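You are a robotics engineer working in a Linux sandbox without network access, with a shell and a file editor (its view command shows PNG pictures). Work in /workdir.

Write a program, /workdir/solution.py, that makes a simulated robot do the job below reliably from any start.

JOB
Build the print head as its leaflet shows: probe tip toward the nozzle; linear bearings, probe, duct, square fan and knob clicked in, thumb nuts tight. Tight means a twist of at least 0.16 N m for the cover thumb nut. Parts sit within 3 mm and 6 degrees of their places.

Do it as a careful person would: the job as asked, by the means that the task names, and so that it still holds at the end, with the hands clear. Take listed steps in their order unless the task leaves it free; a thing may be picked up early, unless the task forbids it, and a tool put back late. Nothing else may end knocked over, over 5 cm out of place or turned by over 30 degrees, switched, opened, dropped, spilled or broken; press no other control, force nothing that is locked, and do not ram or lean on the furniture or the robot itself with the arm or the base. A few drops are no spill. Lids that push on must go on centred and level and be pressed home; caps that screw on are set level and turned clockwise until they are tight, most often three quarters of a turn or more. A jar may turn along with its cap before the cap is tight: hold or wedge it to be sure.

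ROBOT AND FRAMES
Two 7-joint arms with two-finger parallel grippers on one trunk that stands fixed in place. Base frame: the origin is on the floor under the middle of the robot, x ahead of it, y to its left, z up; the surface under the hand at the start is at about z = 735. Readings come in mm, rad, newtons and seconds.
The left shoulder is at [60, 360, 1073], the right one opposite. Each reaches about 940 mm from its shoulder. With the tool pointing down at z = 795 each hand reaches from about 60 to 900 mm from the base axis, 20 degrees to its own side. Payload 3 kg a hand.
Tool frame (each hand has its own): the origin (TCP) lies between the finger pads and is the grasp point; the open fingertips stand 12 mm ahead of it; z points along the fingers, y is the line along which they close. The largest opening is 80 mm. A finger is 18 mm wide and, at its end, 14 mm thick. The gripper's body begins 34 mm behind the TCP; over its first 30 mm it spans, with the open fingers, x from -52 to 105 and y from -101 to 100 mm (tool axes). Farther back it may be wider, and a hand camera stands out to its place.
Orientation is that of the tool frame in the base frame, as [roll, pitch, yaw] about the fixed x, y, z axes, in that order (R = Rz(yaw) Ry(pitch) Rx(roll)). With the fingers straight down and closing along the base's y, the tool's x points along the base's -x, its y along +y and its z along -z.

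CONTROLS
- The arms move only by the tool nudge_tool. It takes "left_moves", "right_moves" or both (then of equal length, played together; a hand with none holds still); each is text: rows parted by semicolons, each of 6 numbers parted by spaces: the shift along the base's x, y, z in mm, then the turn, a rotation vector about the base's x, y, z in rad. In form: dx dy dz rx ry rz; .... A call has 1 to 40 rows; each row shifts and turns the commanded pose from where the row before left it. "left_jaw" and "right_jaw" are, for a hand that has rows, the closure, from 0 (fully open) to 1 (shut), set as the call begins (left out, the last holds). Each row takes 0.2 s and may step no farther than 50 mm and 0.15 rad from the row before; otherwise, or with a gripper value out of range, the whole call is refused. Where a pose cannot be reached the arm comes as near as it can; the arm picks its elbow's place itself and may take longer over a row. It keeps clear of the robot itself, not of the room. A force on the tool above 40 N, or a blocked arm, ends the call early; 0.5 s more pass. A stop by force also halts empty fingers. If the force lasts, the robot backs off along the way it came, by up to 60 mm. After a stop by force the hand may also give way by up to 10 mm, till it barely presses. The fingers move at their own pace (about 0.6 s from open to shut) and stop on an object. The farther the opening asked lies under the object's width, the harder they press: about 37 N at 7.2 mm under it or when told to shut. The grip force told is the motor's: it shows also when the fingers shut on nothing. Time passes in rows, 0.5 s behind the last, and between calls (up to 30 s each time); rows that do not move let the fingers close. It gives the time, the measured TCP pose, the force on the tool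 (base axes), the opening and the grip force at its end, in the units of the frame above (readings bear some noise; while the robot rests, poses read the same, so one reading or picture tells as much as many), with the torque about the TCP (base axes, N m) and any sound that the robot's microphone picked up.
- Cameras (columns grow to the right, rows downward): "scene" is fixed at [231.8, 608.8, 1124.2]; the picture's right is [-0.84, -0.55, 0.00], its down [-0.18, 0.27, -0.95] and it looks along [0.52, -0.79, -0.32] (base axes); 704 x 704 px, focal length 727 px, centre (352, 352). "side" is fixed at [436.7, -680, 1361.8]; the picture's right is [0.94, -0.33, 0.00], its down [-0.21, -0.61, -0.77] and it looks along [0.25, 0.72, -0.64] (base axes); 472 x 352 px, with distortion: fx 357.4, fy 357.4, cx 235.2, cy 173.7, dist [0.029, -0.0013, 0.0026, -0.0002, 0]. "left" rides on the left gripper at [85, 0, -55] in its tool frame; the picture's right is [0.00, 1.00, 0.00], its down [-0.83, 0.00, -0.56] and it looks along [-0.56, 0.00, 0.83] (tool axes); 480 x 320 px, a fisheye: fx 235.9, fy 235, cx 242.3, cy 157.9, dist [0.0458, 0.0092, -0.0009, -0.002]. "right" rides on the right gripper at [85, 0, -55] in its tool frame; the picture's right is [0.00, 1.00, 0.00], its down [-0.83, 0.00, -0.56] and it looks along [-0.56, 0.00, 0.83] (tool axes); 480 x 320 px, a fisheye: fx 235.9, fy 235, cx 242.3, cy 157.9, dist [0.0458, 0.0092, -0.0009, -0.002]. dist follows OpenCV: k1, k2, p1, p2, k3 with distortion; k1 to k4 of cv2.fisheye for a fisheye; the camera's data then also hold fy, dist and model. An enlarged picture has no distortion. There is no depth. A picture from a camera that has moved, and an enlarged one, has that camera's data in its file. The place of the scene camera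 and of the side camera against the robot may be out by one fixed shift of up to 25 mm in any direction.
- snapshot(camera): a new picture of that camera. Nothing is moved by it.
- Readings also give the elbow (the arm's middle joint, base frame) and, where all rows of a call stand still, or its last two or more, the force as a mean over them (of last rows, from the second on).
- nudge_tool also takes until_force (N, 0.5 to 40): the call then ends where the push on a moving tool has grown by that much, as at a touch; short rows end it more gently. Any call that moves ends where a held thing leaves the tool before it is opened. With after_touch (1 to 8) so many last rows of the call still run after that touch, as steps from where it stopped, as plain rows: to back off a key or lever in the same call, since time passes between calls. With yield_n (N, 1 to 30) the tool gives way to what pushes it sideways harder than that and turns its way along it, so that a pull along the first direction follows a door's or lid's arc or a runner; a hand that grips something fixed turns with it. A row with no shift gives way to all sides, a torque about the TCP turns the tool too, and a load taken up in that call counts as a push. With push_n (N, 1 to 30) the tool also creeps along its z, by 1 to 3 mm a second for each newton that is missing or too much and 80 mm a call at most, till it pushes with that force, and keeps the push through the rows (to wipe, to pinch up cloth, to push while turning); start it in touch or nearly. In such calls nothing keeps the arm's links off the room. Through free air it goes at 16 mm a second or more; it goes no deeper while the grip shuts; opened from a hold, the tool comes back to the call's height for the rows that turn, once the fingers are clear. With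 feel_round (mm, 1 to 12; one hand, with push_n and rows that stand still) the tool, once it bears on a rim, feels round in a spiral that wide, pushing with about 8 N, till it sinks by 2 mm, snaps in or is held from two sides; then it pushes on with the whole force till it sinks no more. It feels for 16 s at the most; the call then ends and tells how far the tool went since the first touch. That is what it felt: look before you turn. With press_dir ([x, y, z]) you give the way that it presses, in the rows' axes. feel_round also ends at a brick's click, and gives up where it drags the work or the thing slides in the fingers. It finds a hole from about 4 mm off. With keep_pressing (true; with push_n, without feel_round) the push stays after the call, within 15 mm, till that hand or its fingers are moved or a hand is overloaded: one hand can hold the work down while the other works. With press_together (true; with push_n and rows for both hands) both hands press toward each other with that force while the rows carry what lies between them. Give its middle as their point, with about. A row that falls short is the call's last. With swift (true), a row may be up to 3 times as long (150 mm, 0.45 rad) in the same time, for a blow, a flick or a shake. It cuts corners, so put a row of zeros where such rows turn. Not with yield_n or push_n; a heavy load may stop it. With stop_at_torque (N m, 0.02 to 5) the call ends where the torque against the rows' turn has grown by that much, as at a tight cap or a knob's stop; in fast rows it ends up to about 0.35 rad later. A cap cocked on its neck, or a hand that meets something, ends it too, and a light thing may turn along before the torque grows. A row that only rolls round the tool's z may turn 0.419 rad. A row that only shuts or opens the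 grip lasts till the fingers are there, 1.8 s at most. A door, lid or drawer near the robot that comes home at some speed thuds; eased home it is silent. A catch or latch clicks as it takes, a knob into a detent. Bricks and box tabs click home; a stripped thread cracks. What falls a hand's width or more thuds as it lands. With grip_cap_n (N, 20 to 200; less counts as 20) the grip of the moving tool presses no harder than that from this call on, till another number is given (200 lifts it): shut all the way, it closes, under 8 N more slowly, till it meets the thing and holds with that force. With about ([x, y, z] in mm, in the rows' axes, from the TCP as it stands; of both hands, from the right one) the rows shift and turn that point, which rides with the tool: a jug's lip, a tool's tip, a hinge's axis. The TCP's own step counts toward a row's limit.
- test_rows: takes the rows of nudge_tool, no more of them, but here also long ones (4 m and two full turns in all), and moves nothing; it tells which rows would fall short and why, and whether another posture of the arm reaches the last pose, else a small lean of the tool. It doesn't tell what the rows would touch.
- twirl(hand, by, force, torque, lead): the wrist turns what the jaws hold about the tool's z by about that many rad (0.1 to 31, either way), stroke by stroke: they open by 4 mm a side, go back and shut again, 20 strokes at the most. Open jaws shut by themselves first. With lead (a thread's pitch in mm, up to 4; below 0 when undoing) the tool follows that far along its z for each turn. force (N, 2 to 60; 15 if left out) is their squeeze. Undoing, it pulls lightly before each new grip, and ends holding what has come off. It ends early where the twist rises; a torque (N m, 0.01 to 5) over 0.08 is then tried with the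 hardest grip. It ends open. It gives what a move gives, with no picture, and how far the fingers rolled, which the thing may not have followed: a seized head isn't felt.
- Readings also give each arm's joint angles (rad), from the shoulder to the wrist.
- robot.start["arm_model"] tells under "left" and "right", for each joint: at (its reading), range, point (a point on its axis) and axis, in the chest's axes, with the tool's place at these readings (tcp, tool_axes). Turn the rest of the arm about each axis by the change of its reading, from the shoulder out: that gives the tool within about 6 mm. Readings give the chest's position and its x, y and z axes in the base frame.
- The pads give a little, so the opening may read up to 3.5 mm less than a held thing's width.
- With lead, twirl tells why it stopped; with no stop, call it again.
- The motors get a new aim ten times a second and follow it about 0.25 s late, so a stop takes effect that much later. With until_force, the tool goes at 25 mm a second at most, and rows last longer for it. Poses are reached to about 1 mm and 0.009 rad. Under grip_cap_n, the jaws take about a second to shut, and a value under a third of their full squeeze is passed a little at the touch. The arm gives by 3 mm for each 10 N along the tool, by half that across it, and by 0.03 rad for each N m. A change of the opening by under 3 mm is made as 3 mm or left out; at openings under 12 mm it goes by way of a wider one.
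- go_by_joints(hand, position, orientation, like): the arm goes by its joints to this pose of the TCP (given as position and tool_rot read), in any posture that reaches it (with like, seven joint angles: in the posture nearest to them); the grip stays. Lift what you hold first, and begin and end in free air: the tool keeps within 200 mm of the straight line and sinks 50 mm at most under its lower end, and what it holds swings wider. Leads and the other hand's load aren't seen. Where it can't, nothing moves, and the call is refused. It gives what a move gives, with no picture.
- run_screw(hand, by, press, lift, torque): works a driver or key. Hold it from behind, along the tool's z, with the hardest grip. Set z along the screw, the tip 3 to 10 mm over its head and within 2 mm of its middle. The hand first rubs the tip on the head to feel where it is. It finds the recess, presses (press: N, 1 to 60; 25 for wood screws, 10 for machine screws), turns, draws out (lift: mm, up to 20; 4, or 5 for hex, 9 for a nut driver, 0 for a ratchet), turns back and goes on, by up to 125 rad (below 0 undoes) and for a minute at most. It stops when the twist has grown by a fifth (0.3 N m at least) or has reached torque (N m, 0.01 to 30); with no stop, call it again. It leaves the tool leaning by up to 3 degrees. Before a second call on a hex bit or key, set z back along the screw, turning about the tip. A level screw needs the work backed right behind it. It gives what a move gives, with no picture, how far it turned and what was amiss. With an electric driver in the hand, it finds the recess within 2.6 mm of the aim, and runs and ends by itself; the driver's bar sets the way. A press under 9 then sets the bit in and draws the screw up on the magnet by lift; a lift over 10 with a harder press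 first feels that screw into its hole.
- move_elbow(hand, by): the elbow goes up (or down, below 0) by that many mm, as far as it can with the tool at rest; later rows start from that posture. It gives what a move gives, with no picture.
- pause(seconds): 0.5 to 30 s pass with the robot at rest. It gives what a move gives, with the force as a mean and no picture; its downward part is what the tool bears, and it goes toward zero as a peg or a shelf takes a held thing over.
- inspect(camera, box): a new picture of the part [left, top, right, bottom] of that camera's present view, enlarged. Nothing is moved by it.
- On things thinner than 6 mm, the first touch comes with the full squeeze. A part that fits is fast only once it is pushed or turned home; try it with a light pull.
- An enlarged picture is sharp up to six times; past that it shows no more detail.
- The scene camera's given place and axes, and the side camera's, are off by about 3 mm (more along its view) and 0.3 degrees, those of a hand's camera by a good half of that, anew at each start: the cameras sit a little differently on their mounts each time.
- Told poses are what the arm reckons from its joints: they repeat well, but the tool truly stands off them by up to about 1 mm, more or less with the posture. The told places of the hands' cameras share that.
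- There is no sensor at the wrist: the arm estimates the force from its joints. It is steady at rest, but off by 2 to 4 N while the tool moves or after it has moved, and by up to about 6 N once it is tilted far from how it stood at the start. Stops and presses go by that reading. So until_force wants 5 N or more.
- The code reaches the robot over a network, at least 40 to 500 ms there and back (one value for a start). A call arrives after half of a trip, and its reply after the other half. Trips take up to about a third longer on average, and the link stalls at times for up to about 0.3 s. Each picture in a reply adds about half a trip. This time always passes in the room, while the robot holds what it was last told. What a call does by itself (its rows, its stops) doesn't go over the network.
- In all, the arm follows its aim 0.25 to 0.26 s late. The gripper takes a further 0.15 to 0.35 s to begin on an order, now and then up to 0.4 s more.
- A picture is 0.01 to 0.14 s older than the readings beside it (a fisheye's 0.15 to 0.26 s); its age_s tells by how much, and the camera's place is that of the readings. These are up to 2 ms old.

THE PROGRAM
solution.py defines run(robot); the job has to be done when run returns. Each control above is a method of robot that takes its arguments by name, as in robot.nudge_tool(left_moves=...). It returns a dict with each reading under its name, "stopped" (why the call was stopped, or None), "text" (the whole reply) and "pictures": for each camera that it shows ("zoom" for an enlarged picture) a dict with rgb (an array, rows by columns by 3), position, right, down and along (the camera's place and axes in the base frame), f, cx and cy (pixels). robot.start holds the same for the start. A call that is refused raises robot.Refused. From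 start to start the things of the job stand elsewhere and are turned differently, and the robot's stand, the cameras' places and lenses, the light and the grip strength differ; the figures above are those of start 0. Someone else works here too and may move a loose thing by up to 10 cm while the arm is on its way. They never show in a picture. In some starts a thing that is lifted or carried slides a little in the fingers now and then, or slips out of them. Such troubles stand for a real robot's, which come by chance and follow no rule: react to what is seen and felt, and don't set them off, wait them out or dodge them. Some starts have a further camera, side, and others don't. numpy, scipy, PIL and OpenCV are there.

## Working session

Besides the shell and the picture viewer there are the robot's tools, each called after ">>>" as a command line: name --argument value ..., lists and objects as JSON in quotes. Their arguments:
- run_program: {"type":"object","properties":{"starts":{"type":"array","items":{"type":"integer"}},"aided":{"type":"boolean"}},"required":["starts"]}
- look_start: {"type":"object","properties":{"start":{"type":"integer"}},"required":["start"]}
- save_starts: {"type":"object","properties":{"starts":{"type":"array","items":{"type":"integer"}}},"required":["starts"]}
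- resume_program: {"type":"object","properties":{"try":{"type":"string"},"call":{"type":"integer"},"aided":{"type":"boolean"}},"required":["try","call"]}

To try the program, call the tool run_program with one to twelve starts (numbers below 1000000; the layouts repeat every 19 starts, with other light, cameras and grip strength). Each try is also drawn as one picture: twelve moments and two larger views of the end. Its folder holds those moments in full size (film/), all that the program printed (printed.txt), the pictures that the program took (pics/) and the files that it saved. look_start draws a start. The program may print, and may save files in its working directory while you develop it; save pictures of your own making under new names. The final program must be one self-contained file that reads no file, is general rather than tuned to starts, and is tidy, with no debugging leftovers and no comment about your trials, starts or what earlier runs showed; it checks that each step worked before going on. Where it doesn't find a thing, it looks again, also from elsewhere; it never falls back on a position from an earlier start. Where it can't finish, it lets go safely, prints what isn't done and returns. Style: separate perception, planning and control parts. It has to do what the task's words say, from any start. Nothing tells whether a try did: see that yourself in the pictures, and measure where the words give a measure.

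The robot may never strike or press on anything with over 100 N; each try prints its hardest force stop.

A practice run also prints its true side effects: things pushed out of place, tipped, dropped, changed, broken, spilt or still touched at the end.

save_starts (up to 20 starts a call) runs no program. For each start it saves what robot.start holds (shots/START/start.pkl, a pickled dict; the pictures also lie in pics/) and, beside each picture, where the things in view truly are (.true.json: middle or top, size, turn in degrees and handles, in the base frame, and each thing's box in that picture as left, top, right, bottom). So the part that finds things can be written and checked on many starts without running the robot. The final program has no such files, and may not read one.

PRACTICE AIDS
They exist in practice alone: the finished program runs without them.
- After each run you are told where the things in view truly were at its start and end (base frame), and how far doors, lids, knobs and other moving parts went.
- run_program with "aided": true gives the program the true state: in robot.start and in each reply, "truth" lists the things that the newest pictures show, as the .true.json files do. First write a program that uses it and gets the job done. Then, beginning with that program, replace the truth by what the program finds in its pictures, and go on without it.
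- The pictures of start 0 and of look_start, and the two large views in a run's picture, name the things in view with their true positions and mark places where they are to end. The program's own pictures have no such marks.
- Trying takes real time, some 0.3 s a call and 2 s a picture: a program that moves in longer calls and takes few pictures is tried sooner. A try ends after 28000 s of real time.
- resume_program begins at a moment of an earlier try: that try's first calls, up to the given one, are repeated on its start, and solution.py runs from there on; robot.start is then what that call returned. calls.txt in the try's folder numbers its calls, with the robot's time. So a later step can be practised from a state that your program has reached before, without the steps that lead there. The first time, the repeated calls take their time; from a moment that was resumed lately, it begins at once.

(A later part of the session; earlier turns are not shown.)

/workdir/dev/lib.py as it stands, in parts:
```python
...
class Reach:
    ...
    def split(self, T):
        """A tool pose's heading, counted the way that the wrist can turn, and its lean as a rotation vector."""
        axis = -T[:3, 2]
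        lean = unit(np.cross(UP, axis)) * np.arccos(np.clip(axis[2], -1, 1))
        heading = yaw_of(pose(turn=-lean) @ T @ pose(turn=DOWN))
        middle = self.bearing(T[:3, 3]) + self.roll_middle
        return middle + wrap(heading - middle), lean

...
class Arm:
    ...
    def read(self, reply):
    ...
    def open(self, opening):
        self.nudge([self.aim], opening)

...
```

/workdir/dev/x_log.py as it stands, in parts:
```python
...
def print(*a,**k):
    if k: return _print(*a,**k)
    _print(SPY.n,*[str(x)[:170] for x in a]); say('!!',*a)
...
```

>>> run_program --starts '[137,138,139,140,141,142,143,144,145,146,147,148]'

```text
start 137: the program ran to its end; ended at 976 s after 695 calls; force stops 0; side effects: none; picture: runs/042_start137/film.png
truly, at the start (base frame, mm): head carriage middle [484.0, -4.0, 767.0], turned -93.0 degrees; extruder motor middle [507.0, 172.0, 763.0], turned 69.0 degrees; extruder body middle [516.0, 261.0, 744.0], turned 164.0 degrees; drive gear middle [560.0, 123.0, 742.0], turned 178.0 degrees; idler wheel middle [354.0, 19.0, 740.0], turned 5.0 degrees; extruder cover middle [378.0, 221.0, 738.0], turned -46.0 degrees; hot end middle [622.0, -9.0, 743.0], turned 104.0 degrees; round blower middle [583.0, -194.0, 742.0], turned 97.0 degrees; cover thumb nut middle [607.0, 188.0, 741.0], turned 125.0 degrees; cover thumb nut middle [603.0, 77.0, 741.0], turned 120.0 degrees; feed knob middle [362.0, -314.0, 740.0], turned 47.0 degrees; square fan middle [504.0, -288.0, 740.0], turned 157.0 degrees; air duct middle [444.0, -146.0, 746.0], turned -62.0 degrees; bed probe middle [341.0, -84.0, 741.0], turned -109.0 degrees; linear bearing middle [298.0, -254.0, 742.0], turned -5.0 degrees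; linear bearing middle [303.0, 30.0, 742.0], turned -54.0 degrees
truly, at the end (base frame, mm): head carriage middle [486.0, -7.0, 767.0], turned -98.0 degrees; extruder motor middle [509.0, -2.0, 769.0], turned 82.0 degrees; extruder body middle [509.0, -2.0, 774.0], turned -98.0 degrees; drive gear middle [509.0, -2.0, 774.0], turned 131.0 degrees; idler wheel middle [511.0, 15.0, 776.0], turned 98.0 degrees; extruder cover middle [509.0, -2.0, 786.0], turned -98.0 degrees; hot end middle [455.0, 14.0, 773.0], turned -98.0 degrees; round blower middle [450.0, -37.0, 748.0], turned -98.0 degrees; cover thumb nut middle [503.0, -44.0, 796.0], turned 96.0 degrees; cover thumb nut middle [515.0, 40.0, 796.0], turned 116.0 degrees; feed knob middle [509.0, -2.0, 796.0], turned 110.0 degrees; square fan middle [468.0, 12.0, 787.0], turned -98.0 degrees; air duct middle [419.0, -11.0, 753.0], turned -97.0 degrees; bed probe middle [457.0, 48.0, 755.0], turned -98.0 degrees; linear bearing middle [554.0, 22.0, 748.0], turned -98.0 degrees; linear bearing middle [546.0, -37.0, 748.0], turned 82.0 degrees
273 Trying again: the idler wheel is not where it was seen
695 The print head is built.
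real 1936 cpu 95

start 138: the program ran to its end; ended at 1020 s after 630 calls; force stops 1, the hardest at 40 N; side effects: none; picture: runs/042_start138/film.png
truly, at the start (base frame, mm): head carriage middle [542.0, 83.0, 767.0], turned -99.0 degrees; extruder motor middle [629.0, 269.0, 763.0], turned 138.0 degrees; extruder body middle [535.0, 238.0, 744.0], turned 107.0 degrees; drive gear middle [367.0, -10.0, 742.0], turned 65.0 degrees; idler wheel middle [641.0, -26.0, 740.0], turned -12.0 degrees; extruder cover middle [412.0, 294.0, 738.0], turned -60.0 degrees; hot end middle [507.0, -46.0, 743.0], turned 53.0 degrees; round blower middle [615.0, -79.0, 742.0], turned -83.0 degrees; cover thumb nut middle [388.0, 160.0, 741.0], turned 94.0 degrees; cover thumb nut middle [395.0, 36.0, 741.0], turned -117.0 degrees; feed knob middle [347.0, 132.0, 740.0], turned 97.0 degrees; square fan middle [560.0, -235.0, 740.0], turned 172.0 degrees; air duct middle [501.0, -114.0, 746.0], turned -70.0 degrees; bed probe middle [507.0, -196.0, 741.0], turned -177.0 degrees; linear bearing middle [634.0, -142.0, 742.0], turned 70.0 degrees; linear bearing middle [335.0, -60.0, 742.0], turned -25.0 degrees
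truly, at the end (base frame, mm): head carriage middle [537.0, 96.0, 767.0], turned -119.0 degrees; extruder motor middle [560.0, 92.0, 769.0], turned 61.0 degrees; extruder body middle [560.0, 92.0, 774.0], turned -119.0 degrees; drive gear middle [560.0, 92.0, 774.0], turned 105.0 degrees; idler wheel middle [568.0, 107.0, 776.0], turned -92.0 degrees; extruder cover middle [560.0, 92.0, 786.0], turned 60.0 degrees; hot end middle [516.0, 126.0, 773.0], turned -119.0 degrees; round blower middle [492.0, 81.0, 748.0], turned -119.0 degrees; cover thumb nut middle [539.0, 55.0, 796.0], turned -55.0 degrees; cover thumb nut middle [580.0, 129.0, 796.0], turned -108.0 degrees; feed knob middle [560.0, 92.0, 796.0], turned -143.0 degrees; square fan middle [527.0, 120.0, 787.0], turned -119.0 degrees; air duct middle [473.0, 117.0, 753.0], turned -119.0 degrees; bed probe middle [530.0, 158.0, 755.0], turned -120.0 degrees; linear bearing middle [610.0, 98.0, 748.0], turned -119.0 degrees; linear bearing middle [581.0, 46.0, 748.0], turned -119.0 degrees
630 The print head is built.
real 1921 cpu 93

start 139: the program ran to its end; ended at 1357 s after 771 calls; force stops 0; side effects: none; picture: runs/042_start139/film.png
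truly, at the start (base frame, mm): head carriage middle [596.0, -30.0, 767.0], turned 108.0 degrees; extruder motor middle [401.0, 284.0, 763.0], turned 152.0 degrees; extruder body middle [502.0, 293.0, 744.0], turned 96.0 degrees; drive gear middle [387.0, 139.0, 742.0], turned -90.0 degrees; idler wheel middle [434.0, 79.0, 740.0], turned 5.0 degrees; extruder cover middle [632.0, 158.0, 738.0], turned -28.0 degrees; hot end middle [752.0, -239.0, 743.0], turned 37.0 degrees; round blower middle [383.0, -22.0, 742.0], turned -102.0 degrees; cover thumb nut middle [589.0, 297.0, 741.0], turned 49.0 degrees; cover thumb nut middle [455.0, 192.0, 741.0], turned -27.0 degrees; feed knob middle [359.0, 63.0, 740.0], turned 175.0 degrees; square fan middle [500.0, -246.0, 740.0], turned -70.0 degrees; air duct middle [460.0, -72.0, 746.0], turned -89.0 degrees; bed probe middle [675.0, -294.0, 741.0], turned -29.0 degrees; linear bearing middle [536.0, 85.0, 742.0], turned 81.0 degrees; linear bearing middle [456.0, 130.0, 742.0], turned 24.0 degrees
truly, at the end (base frame, mm): head carriage middle [594.0, -42.0, 767.0], turned 92.0 degrees; extruder motor middle [573.0, -51.0, 769.0], turned -178.0 degrees; extruder body middle [573.0, -51.0, 774.0], turned 92.0 degrees; drive gear middle [573.0, -51.0, 774.0], turned -7.0 degrees; idler wheel middle [574.0, -68.0, 776.0], turned 47.0 degrees; extruder cover middle [572.0, -51.0, 786.0], turned -88.0 degrees; hot end middle [628.0, -57.0, 773.0], turned 92.0 degrees; round blower middle [624.0, -6.0, 748.0], turned 92.0 degrees; cover thumb nut middle [571.0, -9.0, 796.0], turned -74.0 degrees; cover thumb nut middle [574.0, -93.0, 796.0], turned 110.0 degrees; feed knob middle [573.0, -51.0, 796.0], turned -163.0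 degrees; square fan middle [615.0, -57.0, 787.0], turned -88.0 degrees; air duct middle [660.0, -26.0, 753.0], turned 93.0 degrees; bed probe middle [632.0, -91.0, 755.0], turned 94.0 degrees; linear bearing middle [530.0, -22.0, 748.0], turned -87.0 degrees; linear bearing middle [533.0, -82.0, 748.0], turned -87.0 degrees
281 Trying again: the hot end did not go in as it was held
771 The print head is built.
real 2477 cpu 151

start 140: the program ran to its end; ended at 1181 s after 692 calls; force stops 0; side effects: none; picture: runs/042_start140/film.png
truly, at the start (base frame, mm): head carriage middle [480.0, -29.0, 767.0], turned 5.0 degrees; extruder motor middle [641.0, 36.0, 763.0], turned 63.0 degrees; extruder body middle [700.0, 138.0, 744.0], turned -121.0 degrees; drive gear middle [654.0, -24.0, 742.0], turned -126.0 degrees; idler wheel middle [596.0, -259.0, 740.0], turned -28.0 degrees; extruder cover middle [423.0, 143.0, 738.0], turned -48.0 degrees; hot end middle [447.0, -417.0, 743.0], turned 6.0 degrees; round blower middle [441.0, -291.0, 742.0], turned -79.0 degrees; cover thumb nut middle [601.0, -53.0, 741.0], turned 171.0 degrees; cover thumb nut middle [346.0, 105.0, 741.0], turned -29.0 degrees; feed knob middle [476.0, -142.0, 740.0], turned -179.0 degrees; square fan middle [514.0, -217.0, 740.0], turned -54.0 degrees; air duct middle [334.0, -147.0, 746.0], turned -111.0 degrees; bed probe middle [304.0, -56.0, 741.0], turned 1.0 degrees; linear bearing middle [283.0, -345.0, 742.0], turned 88.0 degrees; linear bearing middle [432.0, -361.0, 742.0], turned 177.0 degrees
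truly, at the end (base frame, mm): head carriage middle [486.0, -31.0, 767.0], turned -7.0 degrees; extruder motor middle [481.0, -9.0, 769.0], turned -7.0 degrees; extruder body middle [480.0, -9.0, 774.0], turned -7.0 degrees; drive gear middle [481.0, -9.0, 774.0], turned 27.0 degrees; idler wheel middle [463.0, -7.0, 776.0], turned -46.0 degrees; extruder cover middle [480.0, -9.0, 786.0], turned 174.0 degrees; hot end middle [466.0, -63.0, 773.0], turned -7.0 degrees; round blower middle [517.0, -67.0, 748.0], turned -6.0 degrees; cover thumb nut middle [439.0, -4.0, 796.0], turned 47.0 degrees; cover thumb nut middle [522.0, -13.0, 796.0], turned -12.0 degrees; feed knob middle [481.0, -9.0, 796.0], turned 116.0 degrees; square fan middle [467.0, -49.0, 787.0], turned -7.0 degrees; air duct middle [491.0, -98.0, 753.0], turned -7.0 degrees; bed probe middle [431.0, -61.0, 755.0], turned -6.0 degrees; linear bearing middle [515.0, 29.0, 748.0], turned 173.0 degrees; linear bearing middle [455.0, 36.0, 748.0], turned 174.0 degrees
224 Trying again: the hot end is not where it was seen
638 Trying again: the knob slid in the fingers
692 The print head is built.
real 2103 cpu 96

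start 141: the program ran to its end; ended at 967 s after 624 calls; force stops 1, the hardest at 40 N; side effects: none; picture: runs/042_start141/film.png
truly, at the start (base frame, mm): head carriage middle [492.0, 32.0, 767.0], turned 6.0 degrees; extruder motor middle [667.0, 165.0, 763.0], turned -27.0 degrees; extruder body middle [530.0, 231.0, 744.0], turned -141.0 degrees; drive gear middle [377.0, 263.0, 742.0], turned 9.0 degrees; idler wheel middle [411.0, 171.0, 740.0], turned 147.0 degrees; extruder cover middle [332.0, -5.0, 738.0], turned -38.0 degrees; hot end middle [575.0, -181.0, 743.0], turned -165.0 degrees; round blower middle [550.0, -296.0, 742.0], turned 45.0 degrees; cover thumb nut middle [448.0, 268.0, 741.0], turned 119.0 degrees; cover thumb nut middle [382.0, -79.0, 741.0], turned 166.0 degrees; feed knob middle [298.0, -215.0, 740.0], turned -56.0 degrees; square fan middle [389.0, -324.0, 740.0], turned -143.0 degrees; air duct middle [476.0, -186.0, 746.0], turned -88.0 degrees; bed probe middle [285.0, -154.0, 741.0], turned 125.0 degrees; linear bearing middle [676.0, -121.0, 742.0], turned 143.0 degrees; linear bearing middle [474.0, -346.0, 742.0], turned 147.0 degrees
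truly, at the end (base frame, mm): head carriage middle [497.0, 36.0, 767.0], turned 3.0 degrees; extruder motor middle [489.0, 58.0, 769.0], turned -87.0 degrees; extruder body middle [488.0, 57.0, 774.0], turned 3.0 degrees; drive gear middle [489.0, 58.0, 774.0], turned 21.0 degrees; idler wheel middle [471.0, 57.0, 776.0], turned -19.0 degrees; extruder cover middle [488.0, 58.0, 786.0], turned -177.0 degrees; hot end middle [483.0, 2.0, 773.0], turned 3.0 degrees; round blower middle [533.0, 6.0, 748.0], turned 3.0 degrees; cover thumb nut middle [530.0, 60.0, 796.0], turned -9.0 degrees; cover thumb nut middle [446.0, 56.0, 796.0], turned 97.0 degrees; feed knob middle [489.0, 58.0, 796.0], turned 25.0 degrees; square fan middle [482.0, 15.0, 787.0], turned -177.0 degrees; air duct middle [514.0, -29.0, 753.0], turned 3.0 degrees; bed probe middle [448.0, -2.0, 755.0], turned 3.0 degrees; linear bearing middle [516.0, 100.0, 748.0], turned 3.0 degrees; linear bearing middle [456.0, 97.0, 748.0], turned -177.0 degrees
132 Trying again: something is in the way over the bearing
624 The print head is built.
real 1797 cpu 89

start 142: the program ran to its end; ended at 1015 s after 714 calls; force stops 0; side effects: none; picture: runs/042_start142/film.png
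truly, at the start (base frame, mm): head carriage middle [530.0, -11.0, 767.0], turned -66.0 degrees; extruder motor middle [644.0, -148.0, 763.0], turned -85.0 degrees; extruder body middle [603.0, 153.0, 744.0], turned 6.0 degrees; drive gear middle [477.0, 113.0, 742.0], turned -135.0 degrees; idler wheel middle [483.0, 165.0, 740.0], turned -141.0 degrees; extruder cover middle [398.0, 189.0, 738.0], turned -121.0 degrees; hot end middle [496.0, -177.0, 743.0], turned 18.0 degrees; round blower middle [526.0, -320.0, 742.0], turned 64.0 degrees; cover thumb nut middle [380.0, 74.0, 741.0], turned -1.0 degrees; cover thumb nut middle [460.0, -339.0, 741.0], turned -127.0 degrees; feed knob middle [327.0, 145.0, 740.0], turned -30.0 degrees; square fan middle [585.0, -222.0, 740.0], turned 178.0 degrees; air duct middle [431.0, -178.0, 746.0], turned -101.0 degrees; bed probe middle [497.0, -256.0, 741.0], turned 70.0 degrees; linear bearing middle [298.0, -92.0, 742.0], turned 50.0 degrees; linear bearing middle [392.0, -395.0, 742.0], turned -106.0 degrees
truly, at the end (base frame, mm): head carriage middle [537.0, -4.0, 767.0], turned -78.0 degrees; extruder motor middle [557.0, 8.0, 769.0], turned 13.0 degrees; extruder body middle [557.0, 9.0, 774.0], turned -77.0 degrees; drive gear middle [557.0, 8.0, 774.0], turned -112.0 degrees; idler wheel middle [553.0, 25.0, 776.0], turned -140.0 degrees; extruder cover middle [557.0, 9.0, 786.0], turned -78.0 degrees; hot end middle [502.0, 4.0, 773.0], turned -77.0 degrees; round blower middle [514.0, -45.0, 748.0], turned -77.0 degrees; cover thumb nut middle [548.0, 50.0, 796.0], turned 20.0 degrees; cover thumb nut middle [566.0, -32.0, 796.0], turned -160.0 degrees; feed knob middle [557.0, 8.0, 796.0], turned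 93.0 degrees; square fan middle [514.0, 7.0, 787.0], turned 102.0 degrees; air duct middle [476.0, -31.0, 753.0], turned -77.0 degrees; bed probe middle [491.0, 38.0, 755.0], turned -77.0 degrees; linear bearing middle [591.0, 47.0, 748.0], turned 103.0 degrees; linear bearing middle [604.0, -12.0, 748.0], turned -78.0 degrees
307 Trying again: the extruder body slid in the fingers
714 The print head is built.
real 1852 cpu 107

start 143: the program ran to its end; ended at 1165 s after 699 calls; force stops 0; side effects: none; picture: runs/042_start143/film.png
truly, at the start (base frame, mm): head carriage middle [521.0, -99.0, 767.0], turned -93.0 degrees; extruder motor middle [593.0, -244.0, 763.0], turned -173.0 degrees; extruder body middle [415.0, 64.0, 744.0], turned -20.0 degrees; drive gear middle [387.0, -77.0, 742.0], turned -4.0 degrees; idler wheel middle [674.0, -8.0, 740.0], turned 165.0 degrees; extruder cover middle [600.0, 56.0, 738.0], turned -165.0 degrees; hot end middle [489.0, -355.0, 743.0], turned -166.0 degrees; round blower middle [415.0, -419.0, 742.0], turned -69.0 degrees; cover thumb nut middle [451.0, 162.0, 741.0], turned 138.0 degrees; cover thumb nut middle [378.0, 139.0, 741.0], turned 141.0 degrees; feed knob middle [665.0, -123.0, 740.0], turned 81.0 degrees; square fan middle [675.0, -297.0, 740.0], turned 151.0 degrees; air duct middle [470.0, -238.0, 746.0], turned -82.0 degrees; bed probe middle [356.0, -197.0, 741.0], turned -54.0 degrees; linear bearing middle [355.0, -110.0, 742.0], turned -97.0 degrees; linear bearing middle [554.0, -434.0, 742.0], turned -16.0 degrees
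truly, at the end (base frame, mm): head carriage middle [534.0, -96.0, 767.0], turned -111.0 degrees; extruder motor middle [557.0, -96.0, 769.0], turned 158.0 degrees; extruder body middle [557.0, -96.0, 774.0], turned -112.0 degrees; drive gear middle [557.0, -96.0, 774.0], turned 24.0 degrees; idler wheel middle [563.0, -80.0, 776.0], turned 64.0 degrees; extruder cover middle [557.0, -96.0, 786.0], turned 68.0 degrees; hot end middle [508.0, -69.0, 773.0], turned -111.0 degrees; round blower middle [492.0, -117.0, 748.0], turned -111.0 degrees; cover thumb nut middle [572.0, -58.0, 796.0], turned -143.0 degrees; cover thumb nut middle [542.0, -136.0, 796.0], turned -100.0 degrees; feed knob middle [557.0, -96.0, 796.0], turned 6.0 degrees; square fan middle [521.0, -74.0, 787.0], turned -21.0 degrees; air duct middle [467.0, -84.0, 753.0], turned -111.0 degrees; bed probe middle [519.0, -35.0, 755.0], turned -111.0 degrees; linear bearing middle [606.0, -84.0, 748.0], turned 68.0 degrees; linear bearing middle [584.0, -140.0, 748.0], turned 68.0 degrees
226 Trying again: the right hand stopped in row 4 (right hand): the held thing left the tool; the commanded pose is now the measured one
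296 Trying again: the right hand stopped in row 8 (right hand): the held thing left the tool; the commanded pose is now the measured one
699 The print head is built.
real 2078 cpu 163

start 144: the program ran to its end; ended at 1194 s after 702 calls; force stops 0; side effects: none; picture: runs/042_start144/film.png
truly, at the start (base frame, mm): head carriage middle [605.0, 83.0, 767.0], turned -1.0 degrees; extruder motor middle [451.0, 347.0, 763.0], turned -152.0 degrees; extruder body middle [559.0, 268.0, 744.0], turned -100.0 degrees; drive gear middle [376.0, 311.0, 742.0], turned -165.0 degrees; idler wheel middle [653.0, 258.0, 740.0], turned -170.0 degrees; extruder cover middle [461.0, 268.0, 738.0], turned 172.0 degrees; hot end middle [511.0, -93.0, 743.0], turned 179.0 degrees; round blower middle [370.0, 110.0, 742.0], turned -166.0 degrees; cover thumb nut middle [444.0, 117.0, 741.0], turned 26.0 degrees; cover thumb nut middle [361.0, 195.0, 741.0], turned 147.0 degrees; feed knob middle [418.0, 205.0, 740.0], turned 37.0 degrees; square fan middle [443.0, -197.0, 740.0], turned 5.0 degrees; air duct middle [494.0, 3.0, 746.0], turned -98.0 degrees; bed probe middle [434.0, 47.0, 741.0], turned 31.0 degrees; linear bearing middle [339.0, 265.0, 742.0], turned -164.0 degrees; linear bearing middle [369.0, 11.0, 742.0], turned -121.0 degrees
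truly, at the end (base frame, mm): head carriage middle [644.0, 74.0, 767.0], turned -6.0 degrees; extruder motor middle [638.0, 97.0, 769.0], turned 84.0 degrees; extruder body middle [638.0, 97.0, 774.0], turned -6.0 degrees; drive gear middle [638.0, 97.0, 774.0], turned -171.0 degrees; idler wheel middle [622.0, 99.0, 776.0], turned 112.0 degrees; extruder cover middle [638.0, 97.0, 786.0], turned -6.0 degrees; hot end middle [624.0, 43.0, 773.0], turned -6.0 degrees; round blower middle [675.0, 40.0, 748.0], turned -6.0 degrees; cover thumb nut middle [596.0, 102.0, 796.0], turned 28.0 degrees; cover thumb nut middle [680.0, 93.0, 796.0], turned 100.0 degrees; feed knob middle [638.0, 97.0, 796.0], turned -159.0 degrees; square fan middle [626.0, 56.0, 787.0], turned -6.0 degrees; air duct middle [650.0, 7.0, 753.0], turned -6.0 degrees; bed probe middle [589.0, 44.0, 755.0], turned -6.0 degrees; linear bearing middle [612.0, 141.0, 748.0], turned -6.0 degrees; linear bearing middle [672.0, 135.0, 748.0], turned 174.0 degrees
160 Trying again: the duct slipped out of the fingers
302 Trying again: the left hand stopped in row 1 (left hand): the held thing left the tool; the commanded pose is now the measured one
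702 The print head is built.
real 2125 cpu 181

start 145: the program ran to its end; ended at 1049 s after 611 calls; force stops 0; side effects: none; picture: runs/042_start145/film.png
truly, at the start (base frame, mm): head carriage middle [600.0, 10.0, 767.0], turned -91.0 degrees; extruder motor middle [736.0, 175.0, 763.0], turned 72.0 degrees; extruder body middle [617.0, 229.0, 744.0], turned 42.0 degrees; drive gear middle [481.0, 195.0, 742.0], turned 107.0 degrees; idler wheel middle [406.0, 39.0, 740.0], turned -50.0 degrees; extruder cover middle [453.0, 267.0, 738.0], turned 139.0 degrees; hot end middle [593.0, -157.0, 743.0], turned 134.0 degrees; round blower middle [571.0, -255.0, 742.0], turned 144.0 degrees; cover thumb nut middle [488.0, 48.0, 741.0], turned -114.0 degrees; cover thumb nut middle [469.0, 135.0, 741.0], turned 12.0 degrees; feed knob middle [561.0, 113.0, 740.0], turned 35.0 degrees; square fan middle [741.0, -46.0, 740.0], turned 173.0 degrees; air duct middle [531.0, -143.0, 746.0], turned -126.0 degrees; bed probe middle [434.0, -283.0, 741.0], turned 0.0 degrees; linear bearing middle [666.0, -161.0, 742.0], turned -144.0 degrees; linear bearing middle [652.0, -279.0, 742.0], turned -4.0 degrees
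truly, at the end (base frame, mm): head carriage middle [611.0, 16.0, 767.0], turned -106.0 degrees; extruder motor middle [635.0, 17.0, 769.0], turned 74.0 degrees; extruder body middle [634.0, 17.0, 774.0], turned -107.0 degrees; drive gear middle [634.0, 18.0, 774.0], turned 101.0 degrees; idler wheel middle [639.0, 33.0, 776.0], turned -97.0 degrees; extruder cover middle [635.0, 17.0, 786.0], turned -106.0 degrees; hot end middle [583.0, 40.0, 773.0], turned -106.0 degrees; round blower middle [571.0, -9.0, 748.0], turned -106.0 degrees; cover thumb nut middle [646.0, 57.0, 796.0], turned 136.0 degrees; cover thumb nut middle [623.0, -23.0, 796.0], turned 2.0 degrees; feed knob middle [635.0, 17.0, 796.0], turned 59.0 degrees; square fan middle [596.0, 37.0, 787.0], turned 164.0 degrees; air duct middle [544.0, 22.0, 753.0], turned -107.0 degrees; bed probe middle [591.0, 75.0, 755.0], turned -106.0 degrees; linear bearing middle [682.0, 34.0, 748.0], turned -106.0 degrees; linear bearing middle [665.0, -23.0, 748.0], turned 74.0 degrees
611 The print head is built.
real 1986 cpu 90

start 146: the program ran to its end; ended at 1121 s after 747 calls; force stops 0; side effects: none; picture: runs/042_start146/film.png
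truly, at the start (base frame, mm): head carriage middle [779.0, -14.0, 767.0], turned -126.0 degrees; extruder motor middle [657.0, 244.0, 763.0], turned -165.0 degrees; extruder body middle [822.0, 228.0, 744.0], turned 171.0 degrees; drive gear middle [599.0, 287.0, 742.0], turned 95.0 degrees; idler wheel middle [557.0, 295.0, 740.0], turned -87.0 degrees; extruder cover middle [541.0, 167.0, 738.0], turned -170.0 degrees; hot end middle [711.0, 143.0, 743.0], turned 165.0 degrees; round blower middle [675.0, -234.0, 742.0], turned -24.0 degrees; cover thumb nut middle [619.0, 111.0, 741.0], turned -48.0 degrees; cover thumb nut middle [559.0, 72.0, 741.0], turned -149.0 degrees; feed knob middle [485.0, 97.0, 740.0], turned -116.0 degrees; square fan middle [633.0, -51.0, 740.0], turned -117.0 degrees; air duct middle [632.0, -156.0, 746.0], turned -68.0 degrees; bed probe middle [648.0, -332.0, 741.0], turned -137.0 degrees; linear bearing middle [560.0, -79.0, 742.0], turned -100.0 degrees; linear bearing middle [693.0, -297.0, 742.0], turned 77.0 degrees
truly, at the end (base frame, mm): head carriage middle [699.0, 8.0, 767.0], turned -154.0 degrees; extruder motor middle [716.0, -8.0, 769.0], turned 116.0 degrees; extruder body middle [716.0, -8.0, 774.0], turned -154.0 degrees; drive gear middle [717.0, -8.0, 774.0], turned -152.0 degrees; idler wheel middle [732.0, 0.0, 776.0], turned -131.0 degrees; extruder cover middle [716.0, -8.0, 786.0], turned 26.0 degrees; hot end middle [699.0, 45.0, 773.0], turned -154.0 degrees; round blower middle [654.0, 21.0, 748.0], turned -154.0 degrees; cover thumb nut middle [754.0, 10.0, 796.0], turned -131.0 degrees; cover thumb nut middle [678.0, -27.0, 796.0], turned 106.0 degrees; feed knob middle [716.0, -8.0, 796.0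], turned -150.0 degrees; square fan middle [705.0, 33.0, 787.0], turned -64.0 degrees; air duct middle [658.0, 62.0, 753.0], turned -153.0 degrees; bed probe middle [729.0, 63.0, 755.0], turned -154.0 degrees; linear bearing middle [707.0, -58.0, 748.0], turned -154.0 degrees; linear bearing middle [761.0, -32.0, 748.0], turned 26.0 degrees
228 Trying again: the blower slid in the fingers
747 The print head is built.
real 2153 cpu 104

start 147: the program ran to its end; ended at 1169 s after 709 calls; force stops 0; side effects: none; picture: runs/042_start147/film.png
truly, at the start (base frame, mm): head carriage middle [553.0, -1.0, 767.0], turned 85.0 degrees; extruder motor middle [515.0, 275.0, 763.0], turned -41.0 degrees; extruder body middle [621.0, 179.0, 744.0], turned 11.0 degrees; drive gear middle [347.0, 142.0, 742.0], turned 32.0 degrees; idler wheel middle [480.0, 155.0, 740.0], turned 11.0 degrees; extruder cover middle [376.0, 248.0, 738.0], turned 119.0 degrees; hot end middle [641.0, -149.0, 743.0], turned -20.0 degrees; round blower middle [563.0, -296.0, 742.0], turned 146.0 degrees; cover thumb nut middle [532.0, 123.0, 741.0], turned -81.0 degrees; cover thumb nut middle [435.0, -141.0, 741.0], turned -179.0 degrees; feed knob middle [494.0, -128.0, 740.0], turned -161.0 degrees; square fan middle [414.0, 98.0, 740.0], turned -163.0 degrees; air duct middle [424.0, -28.0, 746.0], turned -126.0 degrees; bed probe middle [683.0, -270.0, 741.0], turned -43.0 degrees; linear bearing middle [402.0, 26.0, 742.0], turned -70.0 degrees; linear bearing middle [498.0, -172.0, 742.0], turned 16.0 degrees
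truly, at the end (base frame, mm): head carriage middle [562.0, -6.0, 767.0], turned 66.0 degrees; extruder motor middle [539.0, -5.0, 769.0], turned -24.0 degrees; extruder body middle [539.0, -5.0, 774.0], turned 66.0 degrees; drive gear middle [539.0, -5.0, 774.0], turned 98.0 degrees; idler wheel middle [532.0, -20.0, 776.0], turned 51.0 degrees; extruder cover middle [539.0, -5.0, 786.0], turned 66.0 degrees; hot end middle [586.0, -34.0, 773.0], turned 66.0 degrees; round blower middle [605.0, 13.0, 748.0], turned 66.0 degrees; cover thumb nut middle [556.0, 34.0, 796.0], turned -133.0 degrees; cover thumb nut middle [522.0, -43.0, 796.0], turned -169.0 degrees; feed knob middle [539.0, -5.0, 796.0], turned 85.0 degrees; square fan middle [574.0, -29.0, 787.0], turned 156.0 degrees; air duct middle [628.0, -21.0, 753.0], turned 66.0 degrees; bed probe middle [575.0, -67.0, 755.0], turned 67.0 degrees; linear bearing middle [489.0, -15.0, 748.0], turned -114.0 degrees; linear bearing middle [514.0, 40.0, 748.0], turned 66.0 degrees
137 Trying again: the bearing is not where it was seen
709 The print head is built.
real 2152 cpu 95

start 148: the program ran to its end; ended at 1222 s after 641 calls; force stops 0; side effects: none; picture: runs/042_start148/film.png
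truly, at the start (base frame, mm): head carriage middle [521.0, 14.0, 767.0], turned -87.0 degrees; extruder motor middle [466.0, 240.0, 763.0], turned -61.0 degrees; extruder body middle [564.0, 187.0, 744.0], turned 170.0 degrees; drive gear middle [372.0, 5.0, 742.0], turned 87.0 degrees; idler wheel middle [405.0, 115.0, 740.0], turned -88.0 degrees; extruder cover middle [369.0, 227.0, 738.0], turned 8.0 degrees; hot end middle [548.0, -202.0, 743.0], turned -22.0 degrees; round blower middle [575.0, -316.0, 742.0], turned 136.0 degrees; cover thumb nut middle [384.0, 54.0, 741.0], turned 63.0 degrees; cover thumb nut middle [355.0, 142.0, 741.0], turned -33.0 degrees; feed knob middle [703.0, 24.0, 740.0], turned -157.0 degrees; square fan middle [614.0, -198.0, 740.0], turned -112.0 degrees; air duct middle [466.0, -162.0, 746.0], turned -89.0 degrees; bed probe middle [525.0, -100.0, 741.0], turned -127.0 degrees; linear bearing middle [523.0, 131.0, 742.0], turned 18.0 degrees; linear bearing middle [381.0, -304.0, 742.0], turned 100.0 degrees
truly, at the end (base frame, mm): head carriage middle [525.0, 14.0, 767.0], turned -91.0 degrees; extruder motor middle [547.0, 22.0, 769.0], turned -1.0 degrees; extruder body middle [547.0, 22.0, 774.0], turned -91.0 degrees; drive gear middle [547.0, 22.0, 774.0], turned 87.0 degrees; idler wheel middle [547.0, 39.0, 776.0], turned -159.0 degrees; extruder cover middle [547.0, 22.0, 786.0], turned 89.0 degrees; hot end middle [492.0, 30.0, 773.0], turned -90.0 degrees; round blower middle [493.0, -21.0, 748.0], turned -91.0 degrees; cover thumb nut middle [547.0, 64.0, 796.0], turned -16.0 degrees; cover thumb nut middle [546.0, -20.0, 796.0], turned 10.0 degrees; feed knob middle [547.0, 22.0, 796.0], turned -57.0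 degrees; square fan middle [505.0, 30.0, 787.0], turned 179.0 degrees; air duct middle [459.0, 2.0, 753.0], turned -90.0 degrees; bed probe middle [489.0, 66.0, 755.0], turned -90.0 degrees; linear bearing middle [588.0, 51.0, 748.0], turned 90.0 degrees; linear bearing middle [588.0, -9.0, 748.0], turned 90.0 degrees
181 Trying again: the right hand stopped in row 12 (right hand): the held thing left the tool; the commanded pose is now the measured one
588 Trying again: the knob slid in the fingers
641 The print head is built.
real 2209 cpu 125
```

```bash
cd /workdir; cp -r src src_042; for s in 138 141; do n=$(grep -m1 "passed its limit" runs/042_start$s/calls2.txt | cut -d' ' -f1); echo == $s $n; awk -v n=$n '$1>=n-6 && $1<=n+2' runs/042_start$s/calls2.txt | cut -c1-250; awk -v n=$n '$1>=n-14 && $1<=n+4' runs/042_start$s/log.txt | cut -c1-200; done
```

```text
== 138 124
118 t214 nudge l {'l_force': 32.0, 't_moves': 21} [613.3, 109.6, 762.0] F [-0.1, 0.1, 3.0] Mz 0.08 w 23.2 35.0 q [ 0.5  0.9 -0.1  0.1] | stopped in row 16 (left hand)
119 t216 nudge l {'eft_jaw': 0.65, 't_moves': 1} [613.2, 109.6, 762.1] F [0.0, -0.7, -0.5] Mz 0.06 w 24.3 0.0 q [ 0.5  0.9 -0.1  0.1] | 
120 t217 nudge l {'t_moves': 5} [613.6, 109.9, 823.5] F [-0.1, 0.9, -0.9] Mz -0.06 w 27.4 0.1 q [ 0.5  0.8 -0.1  0.1] | 
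121 t219 nudge l {'eft_jaw': 0.0, 't_moves': 1} [613.3, 109.9, 824.5] F [-0.4, 0.8, -0.3] Mz -0.01 w 80.2 0.0 q [ 0.5  0.8 -0.1  0.1] | 
122 inspect left
123 t222 nudge l {'eft_jaw': 1.0, 't_moves': 8} [612.4, 109.9, 777.9] F [0.7, -0.6, 0.0] Mz 0.13 w 0.0 24.7 q [ 0.6  0.6 -0.1  0.2] | 
124 t228 nudge l {'l_force': 32.0, 't_moves': 26} [614.4, 109.0, 768.1] F [0.0, -0.2, 0.5] Mz 0.2 w 1.5 2.2 q [ 0.6  0.7 -0.1  0.2] | heard: snap stopped in row 25 (left hand): the force on the tool passed its limit at 40 N (the readings are from aft
125 t229 nudge l {'t_moves': 4} [613.8, 109.5, 824.3] F [0.9, -1.3, -0.9] Mz 0.05 w 0.0 0.0 q [ 0.6  0.5 -0.2  0.2] | 
126 t230 nudge l {'eft_jaw': 0.0, 't_moves': 1} [614.0, 109.4, 824.5] F [0.8, -1.2, -0.5] Mz 0.05 w 80.2 0.1 q [ 0.6  0.5 -0.2  0.2] | 
110 fit_flat [-0.3  0.1  0.7][0.  0.  0.2] 0.93
112 fit_flat [ 0.1 -0.  -0.1][ 0.   0.  -0.3] 0.92
113 fit_held [-0.  -0.   0.2][ 0.4 -0.2 -0.3] 1.00
117 lower 12 True [ 0.5 -0.6  5.6] []
118 lower 32.0 True [ 2.6 -1.7 19.8] []
122 fit_flat [-0.2  0.3  0.1][ 0.   0.  -0.4] 0.93
122 fit_seated [ 0.2  0.6 -0.2][-0.8 -0.1 -0.3] 1.00
122 > press 
124 lower 32.0 True [ 2.4 -1.1 14.6] ['snap']
124 < press ['snap']
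127 fit_flat [-0.3 -0.1 -0.5][ 0.   0.  -0.1] 0.91
127 fit_seated [ 0.  -0.7 -1.2][ 0.8 -0.2  0.6] 1.00
127 > mount ======== bearing
127 > take bearing [334.2 -60.3 742.5] 0.95 v2 right g0 f0 lean 0.30 play 14 cost 1.8
== 141 582
576 t888 move_ r {'hand': 'right', 'by': 300} [350.6, -569.7, 1043.2] F [0.5, 0.4, -0.3] Mz 0.11 w 79.7 0.1 q [-0.3 -0.6 -0.4 -0.1] | right hand out of reach, approached as far as the arm can: row 1
577 t890 nudge r {'ght_jaw': 0.0, 't_moves': 10} [317.8, -212.9, 836.2] F [0.4, -2.0, -1.1] Mz 0.0 w 79.7 0.1 q [ 0.4 -0.1  0.1  0.2] | 
578 inspect right
579 t892 nudge r {'ght_jaw': 0.53, 't_moves': 2} [298.2, -215.1, 820.8] F [1.4, 0.2, -1.7] Mz 0.09 w 38.4 0.0 q [ 0.4 -0.   0.1  0.2] | 
580 t895 nudge r {'l_force': 12, 't_moves': 12} [298.5, -214.6, 765.3] F [0.6, -0.2, -0.8] Mz 0.15 w 38.4 0.1 q [0.4 0.2 0.1 0.1] | 
581 inspect right
582 t899 nudge r {'l_force': 10, 't_moves': 12} [298.6, -215.4, 749.6] F [0.1, -0.1, -1.1] Mz 0.06 w 38.4 0.1 q [0.4 0.3 0.1 0.1] | stopped in row 12 (right hand): the force on the tool passed its limit at 40 N (the readings are from after the stop);
583 t900 nudge r {'ght_jaw': 1.0, 't_moves': 1} [298.5, -215.4, 749.7] F [-0.1, -0.2, -0.8] Mz 0.08 w 22.6 30.2 q [0.4 0.3 0.1 0.1] | 
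584 t901 nudge r {'t_moves': 2} [298.7, -215.2, 769.4] F [0.1, -0.4, -2.8] Mz 0.09 w 22.6 29.9 q [0.4 0.2 0.1 0.1] | 
568 fit_swivelled [ 0.  -0.3 -0. ][ 0.   0.  -0.1] 0.83
569 < screw True
572 fit_flat [-0.3  0.5  0.2][0. 0. 0.] 0.85
572 fit_seated [0.7 0.5 0.8][1.  0.5 0. ] 0.80
572 > mount ======== knob
572 > take knob [ 297.9 -215.5  740.1] 0.92 v3 right g0 f0 lean 0.30 play 14 cost 1.0
578 sight knob 0.98 [ 298.2 -215.   740.1]
580 lower 12 False [0.3 0.4 0.3] []
581 fit_closely [ 0.3  0.  -1.3][-0. -0.  0.] 0.97 0.98
582 lower 10 True [ 0.1 -0.4  0.9] []
584 < take 22.6
586 fit_held [ 0.  -0.1 -0.1][-0.1 -0.5  0. ] 0.97
```

```bash
cd /workdir && awk '$1>=195 && $1<=345' runs/042_start139/log.txt | cut -c1-160 | head -90
```

```text
195 lower 10 False [-0.2  0.5 -0.2] []
197 < take 21.2
199 fit_held [ 0.  -0.   0.2][-0.2 -0.3 -0.2] 0.92
200 fit_flat [ 0.4 -0.1 -0. ][0.  0.  0.1] 0.96
202 fit_flat [0.1 0.  0.2][0.  0.  0.3] 0.95
203 fit_held [-0.   0.   0.3][-0.  -0.3  0.1] 0.94
207 lower 12 True [ 0.4  0.1 10.1] []
210 fit_flat [-0.1  0.2 -0.2][ 0.   0.  -0.4] 0.94
211 fit_held [-0.   0.   0.3][-0.  -0.2  0.1] 0.93
213 lower 12 True [ 0.1  0.1 10.1] []
216 fit_flat [ 0.   0.1 -0.1][ 0.   0.  -0.5] 0.94
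217 fit_held [-0.   0.   0.2][ 0.  -0.2  0.1] 0.93
221 lower 12 True [0.5 0.1 9.1] []
224 fit_flat [0.3 0.3 0. ][0.  0.  0.1] 0.93
225 fit_held [-0.   0.   0.3][-0.  -0.2  0.1] 0.94
228 lower 12 True [0.2 0.3 8.3] []
231 fit_flat [-0.3  0.8  0. ][ 0.   0.  -0.6] 0.95
232 fit_held [-0.   0.   0.3][-0.  -0.1  0. ] 0.93
236 lower 12 True [1.2 0.5 9.4] []
239 fit_flat [-0.3  0.4  0.1][ 0.   0.  -0.1] 0.93
240 fit_held [-0.   0.   0.3][ 0.  -0.   0.1] 0.93
244 lower 12 True [0.3 0.5 9.1] []
247 fit_flat [-0.1 -0.2 -0.2][ 0.   0.  -0.6] 0.91
248 fit_held [-0.   0.   0.2][0.  0.  0.1] 0.94
251 lower 12 True [ 0.5  0.3 10.3] []
254 fit_flat [-0.2  0.6  0.1][ 0.   0.  -0.7] 0.93
255 fit_held [-0.   0.   0.2][-0.   0.1 -0. ] 0.94
259 lower 12 True [ 0.1  0.5 10.4] []
262 fit_flat [0.3 0.2 0. ][0.  0.  0.1] 0.94
263 fit_held [-0.   0.   0.2][-0.   0.1  0. ] 0.94
265 lower 12 True [0.1 0.3 9. ] []
268 fit_flat [-0.1 -0.4 -0.2][ 0.   0.  -0.3] 0.93
269 fit_held [-0.   0.   0.2][0.  0.1 0.1] 0.94
273 lower 12 True [ 0.6 -0.2  9.5] []
275 > lay_down [ 488.6 -174.3  735. ]
277 fit_held [-0.  -0.1  0.3][ 0.1  0.2 -0. ] 0.93
279 lower 8 True [1.2 0.2 4.1] []
281 !! Trying again: the hot end did not go in as it was held
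283 > mount ======== hot end
285 sight_carriage 0.75 [593.9 -31.1 735. ]
291 strange_spots [array([ 506.8, -156.1,  745. ]), array([ 506.8, -198.1,  805. ]), array([ 473.8, -141.1,  796. ]), array([ 512.8, -156.1,  793. ])]
297 sight_fallen hot end 0.94 [ 498.2 -165.8  744.3] tilt 1
297 > take hot end [ 498.2 -165.7  743. ] 1.00 v2 right g0 f0 lean 0.00 play 14 cost 0.0
299 sight hot end 0.92 [ 497.4 -165.4  743. ]
301 lower 12 False [ 0.9 -0.3 -0.5] []
302 fit_closely [-0.  -0.   0.1][-0.   0.   0.1] 0.92 0.94
303 lower 10 False [0.2 0.3 0. ] []
305 < take 21.2
307 fit_held [-0.   0.  -0.3][-0.1 -0.1  0.1] 0.88
308 fit_flat [-0.5  0.6  0.4][-0.   0.  -0.1] 0.96
310 fit_flat [ 0.1 -0.2  0. ][0.  0.  0.3] 0.92
311 fit_held [-0.   0.  -0.3][-0.1 -0.1 -0. ] 0.90
313 lower 12 True [0.6 1.1 6.3] []
317 fit_flat [-0.2  0.7  0.1][ 0.  0. -0.] 0.93
317 fit_seated [ 0.2  0.3 -0.1][-0.   0.3 -0. ] 0.92
317 > mount ======== motor
323 sight motor 0.99 [401.2 282.5 763.5]
323 > take motor [401.2 282.5 763.5] 0.99 v2 left g0 f0 lean 0.00 play 14 cost 0.1
325 sight motor 1.00 [401.3 283.4 763.5]
327 lower 12 False [-1.   0.2  0.5] []
328 fit_closely [0.  0.5 0.4][-0.  -0.   0.3] 0.99 0.94
329 lower 10 False [-0.2  0.4 -0.2] []
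331 < take 4.8
333 fit_held [-0.  -0.   0.3][-0.1 -0.1  0.1] 0.90
334 fit_flat [0.2 0.  0.1][ 0.  0. -1.] 0.94
336 fit_flat [ 0.2  0.  -0.1][ 0.  0. -0.] 0.89
337 fit_held [-0.  -0.   0.2][-0.2 -0.1  0.1] 0.78
342 lower 12 False [ 0.5 -0.   5.9] []
```

```bash
cd /workdir && cat > dev/t46.py <<'E'
import glob,re,sys,collections,numpy as np
P=collections.Counter(); K=collections.defaultdict(collections.Counter)
for d in sorted(glob.glob('/workdir/runs/03[23569]_start*')+glob.glob('/workdir/runs/04[2-9]_start*')):
    try: L=open(d+'/log.txt').read().split('\n')
    except FileNotFoundError: continue
    cur=None; pr=0; pk=0
    for k,l in enumerate(L+['0 > mount ======== end']):
        if '> mount' in l:
            if cur and pr: P[cur,pr]+=1
            if cur and pk: K[cur][pk]+=1
            if pr>1 or pk>5: print(d[-12:],cur,'presses',pr,'pokes',pk,l.split()[0])
            cur=l.split('== ')[1]; pr=pk=0
        pr+='> press' in l
        pk+=' lower 12 ' in l and 'fit_held' in L[k-1]
print(sorted(P.items()))
for k,v in K.items(): print(k,sorted(v.items()))
E
python3 dev/t46.py
```

```text
/032_start59 duct presses 0 pokes 6 237
/032_start59 knob presses 0 pokes 6 664
/032_start61 square fan presses 0 pokes 6 0
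/035_start77 hot end presses 0 pokes 10 294
/035_start82 square fan presses 0 pokes 10 711
/035_start82 square fan presses 2 pokes 1 759
/036_start93 duct presses 0 pokes 6 217
/036_start98 hot end presses 0 pokes 9 278
042_start139 hot end presses 0 pokes 10 283
042_start142 square fan presses 0 pokes 6 0
[(('bearing', 1), 22), (('probe', 1), 61), (('square fan', 2), 1)]
probe [(1, 61)]
bearing [(1, 115), (2, 7)]
duct [(1, 50), (2, 8), (3, 1), (6, 2)]
blower [(1, 60), (2, 1)]
hot end [(1, 57), (2, 4), (9, 1), (10, 2)]
motor [(1, 61)]
extruder body [(1, 60)]
idler wheel [(1, 58), (2, 3), (4, 1)]
drive gear [(1, 56), (2, 4), (3, 1)]
cover [(1, 61)]
thumb nut [(1, 109), (2, 8), (3, 1), (4, 2), (5, 1)]
knob [(1, 41), (2, 12), (3, 7), (4, 2), (6, 1)]
square fan [(1, 51), (2, 4), (3, 4), (6, 2), (10, 1)]
```

```bash
cd /workdir && awk '$1>=185 && $1<=195' runs/042_start139/log.txt | cut -c1-160; for r in "035_start77 294" "036_start98 278"; do set -- $r; grep -A6 "take hot end" runs/$1/log.txt | head -8 | cut -c1-140; done; sed -n '/^def hot_end_shape/,/^$/p' src/20_kit.py; cd dev; python3 show.py 042_start139 192 194 199 202 210 307 2>&1 | tail -3
```

```text
185 lower 12 False [0.3 0.  0.5] []
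189 fit_flat [-0.   0.2  0.2][ 0.   0.  -0.5] 0.94
189 fit_seated [-0.1  0.3 -0.3][ 0.1 -1.3  0.2] 0.84
189 > mount ======== hot end
189 > take hot end [ 752.7 -239.6  743. ] 0.91 v2 right g0 f0 lean 0.45 play 14 cost 4.0
191 sight hot end 0.90 [ 752.3 -238.7  742.9]
193 lower 12 False [-0.1 -0.3 -0.4] []
194 fit_closely [0.1 0.1 0.4][0.  0.  0.1] 0.88 0.90
195 lower 10 False [-0.2  0.5 -0.2] []
203 > take hot end [685.1  87.3 743. ] 0.86 v2 right g0 f0 lean 0.45 play 14 cost 2.4
206 sight hot end 0.93 [683.   86.7 742.9]
208 lower 12 False [-0.5  1.3 -0.3] []
209 fit_closely [0.  0.1 0.7][0. 0. 0.] 0.92 0.94
210 lower 10 False [-0.4  0.8 -0.6] []
212 < take 21.1
214 fit_held [-0.  -0.   0.5][ 0.2 -0.2 -0.1] 0.94
--
191 > take hot end [674.9  19.  742.9] 0.81 v2 right g0 f1 lean -0.45 play 14 cost 4.4
193 sight hot end 0.88 [675.6  19.8 743. ]
195 lower 12 False [-0.6  0.2 -0.6] []
196 fit_closely [-0.   0.1 -0.2][ 0.  -0.   0.2] 0.88 0.90
197 lower 10 False [0.3 0.4 0.3] []
199 < take 21.5
202 fit_held [ 0.   0.2 -0.4][ 0.6 -1.   0.3] 0.76
--
def hot_end_shape():
    metal = [block(21.9, 1.6, 0, 15.9, 0, y) for y in np.linspace(-12.2, 12.2, 8)]
    metal += [block(14, 25, 1.5, 14.5), prism(circle(2, 0, 8, 12), -20, -13, 1)]
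    nozzle = np.r_[prism(circle(3, 0, 8, 12), -35, -31, 1), [[0, -39, 8]]]
    return Shape([(s, 'metal') for s in metal] + [(block(19.6, 11.9, 1.2, 14.8, 0, -26, 1.5, 3), 'blue'), (nozzle, 'metal')])
```

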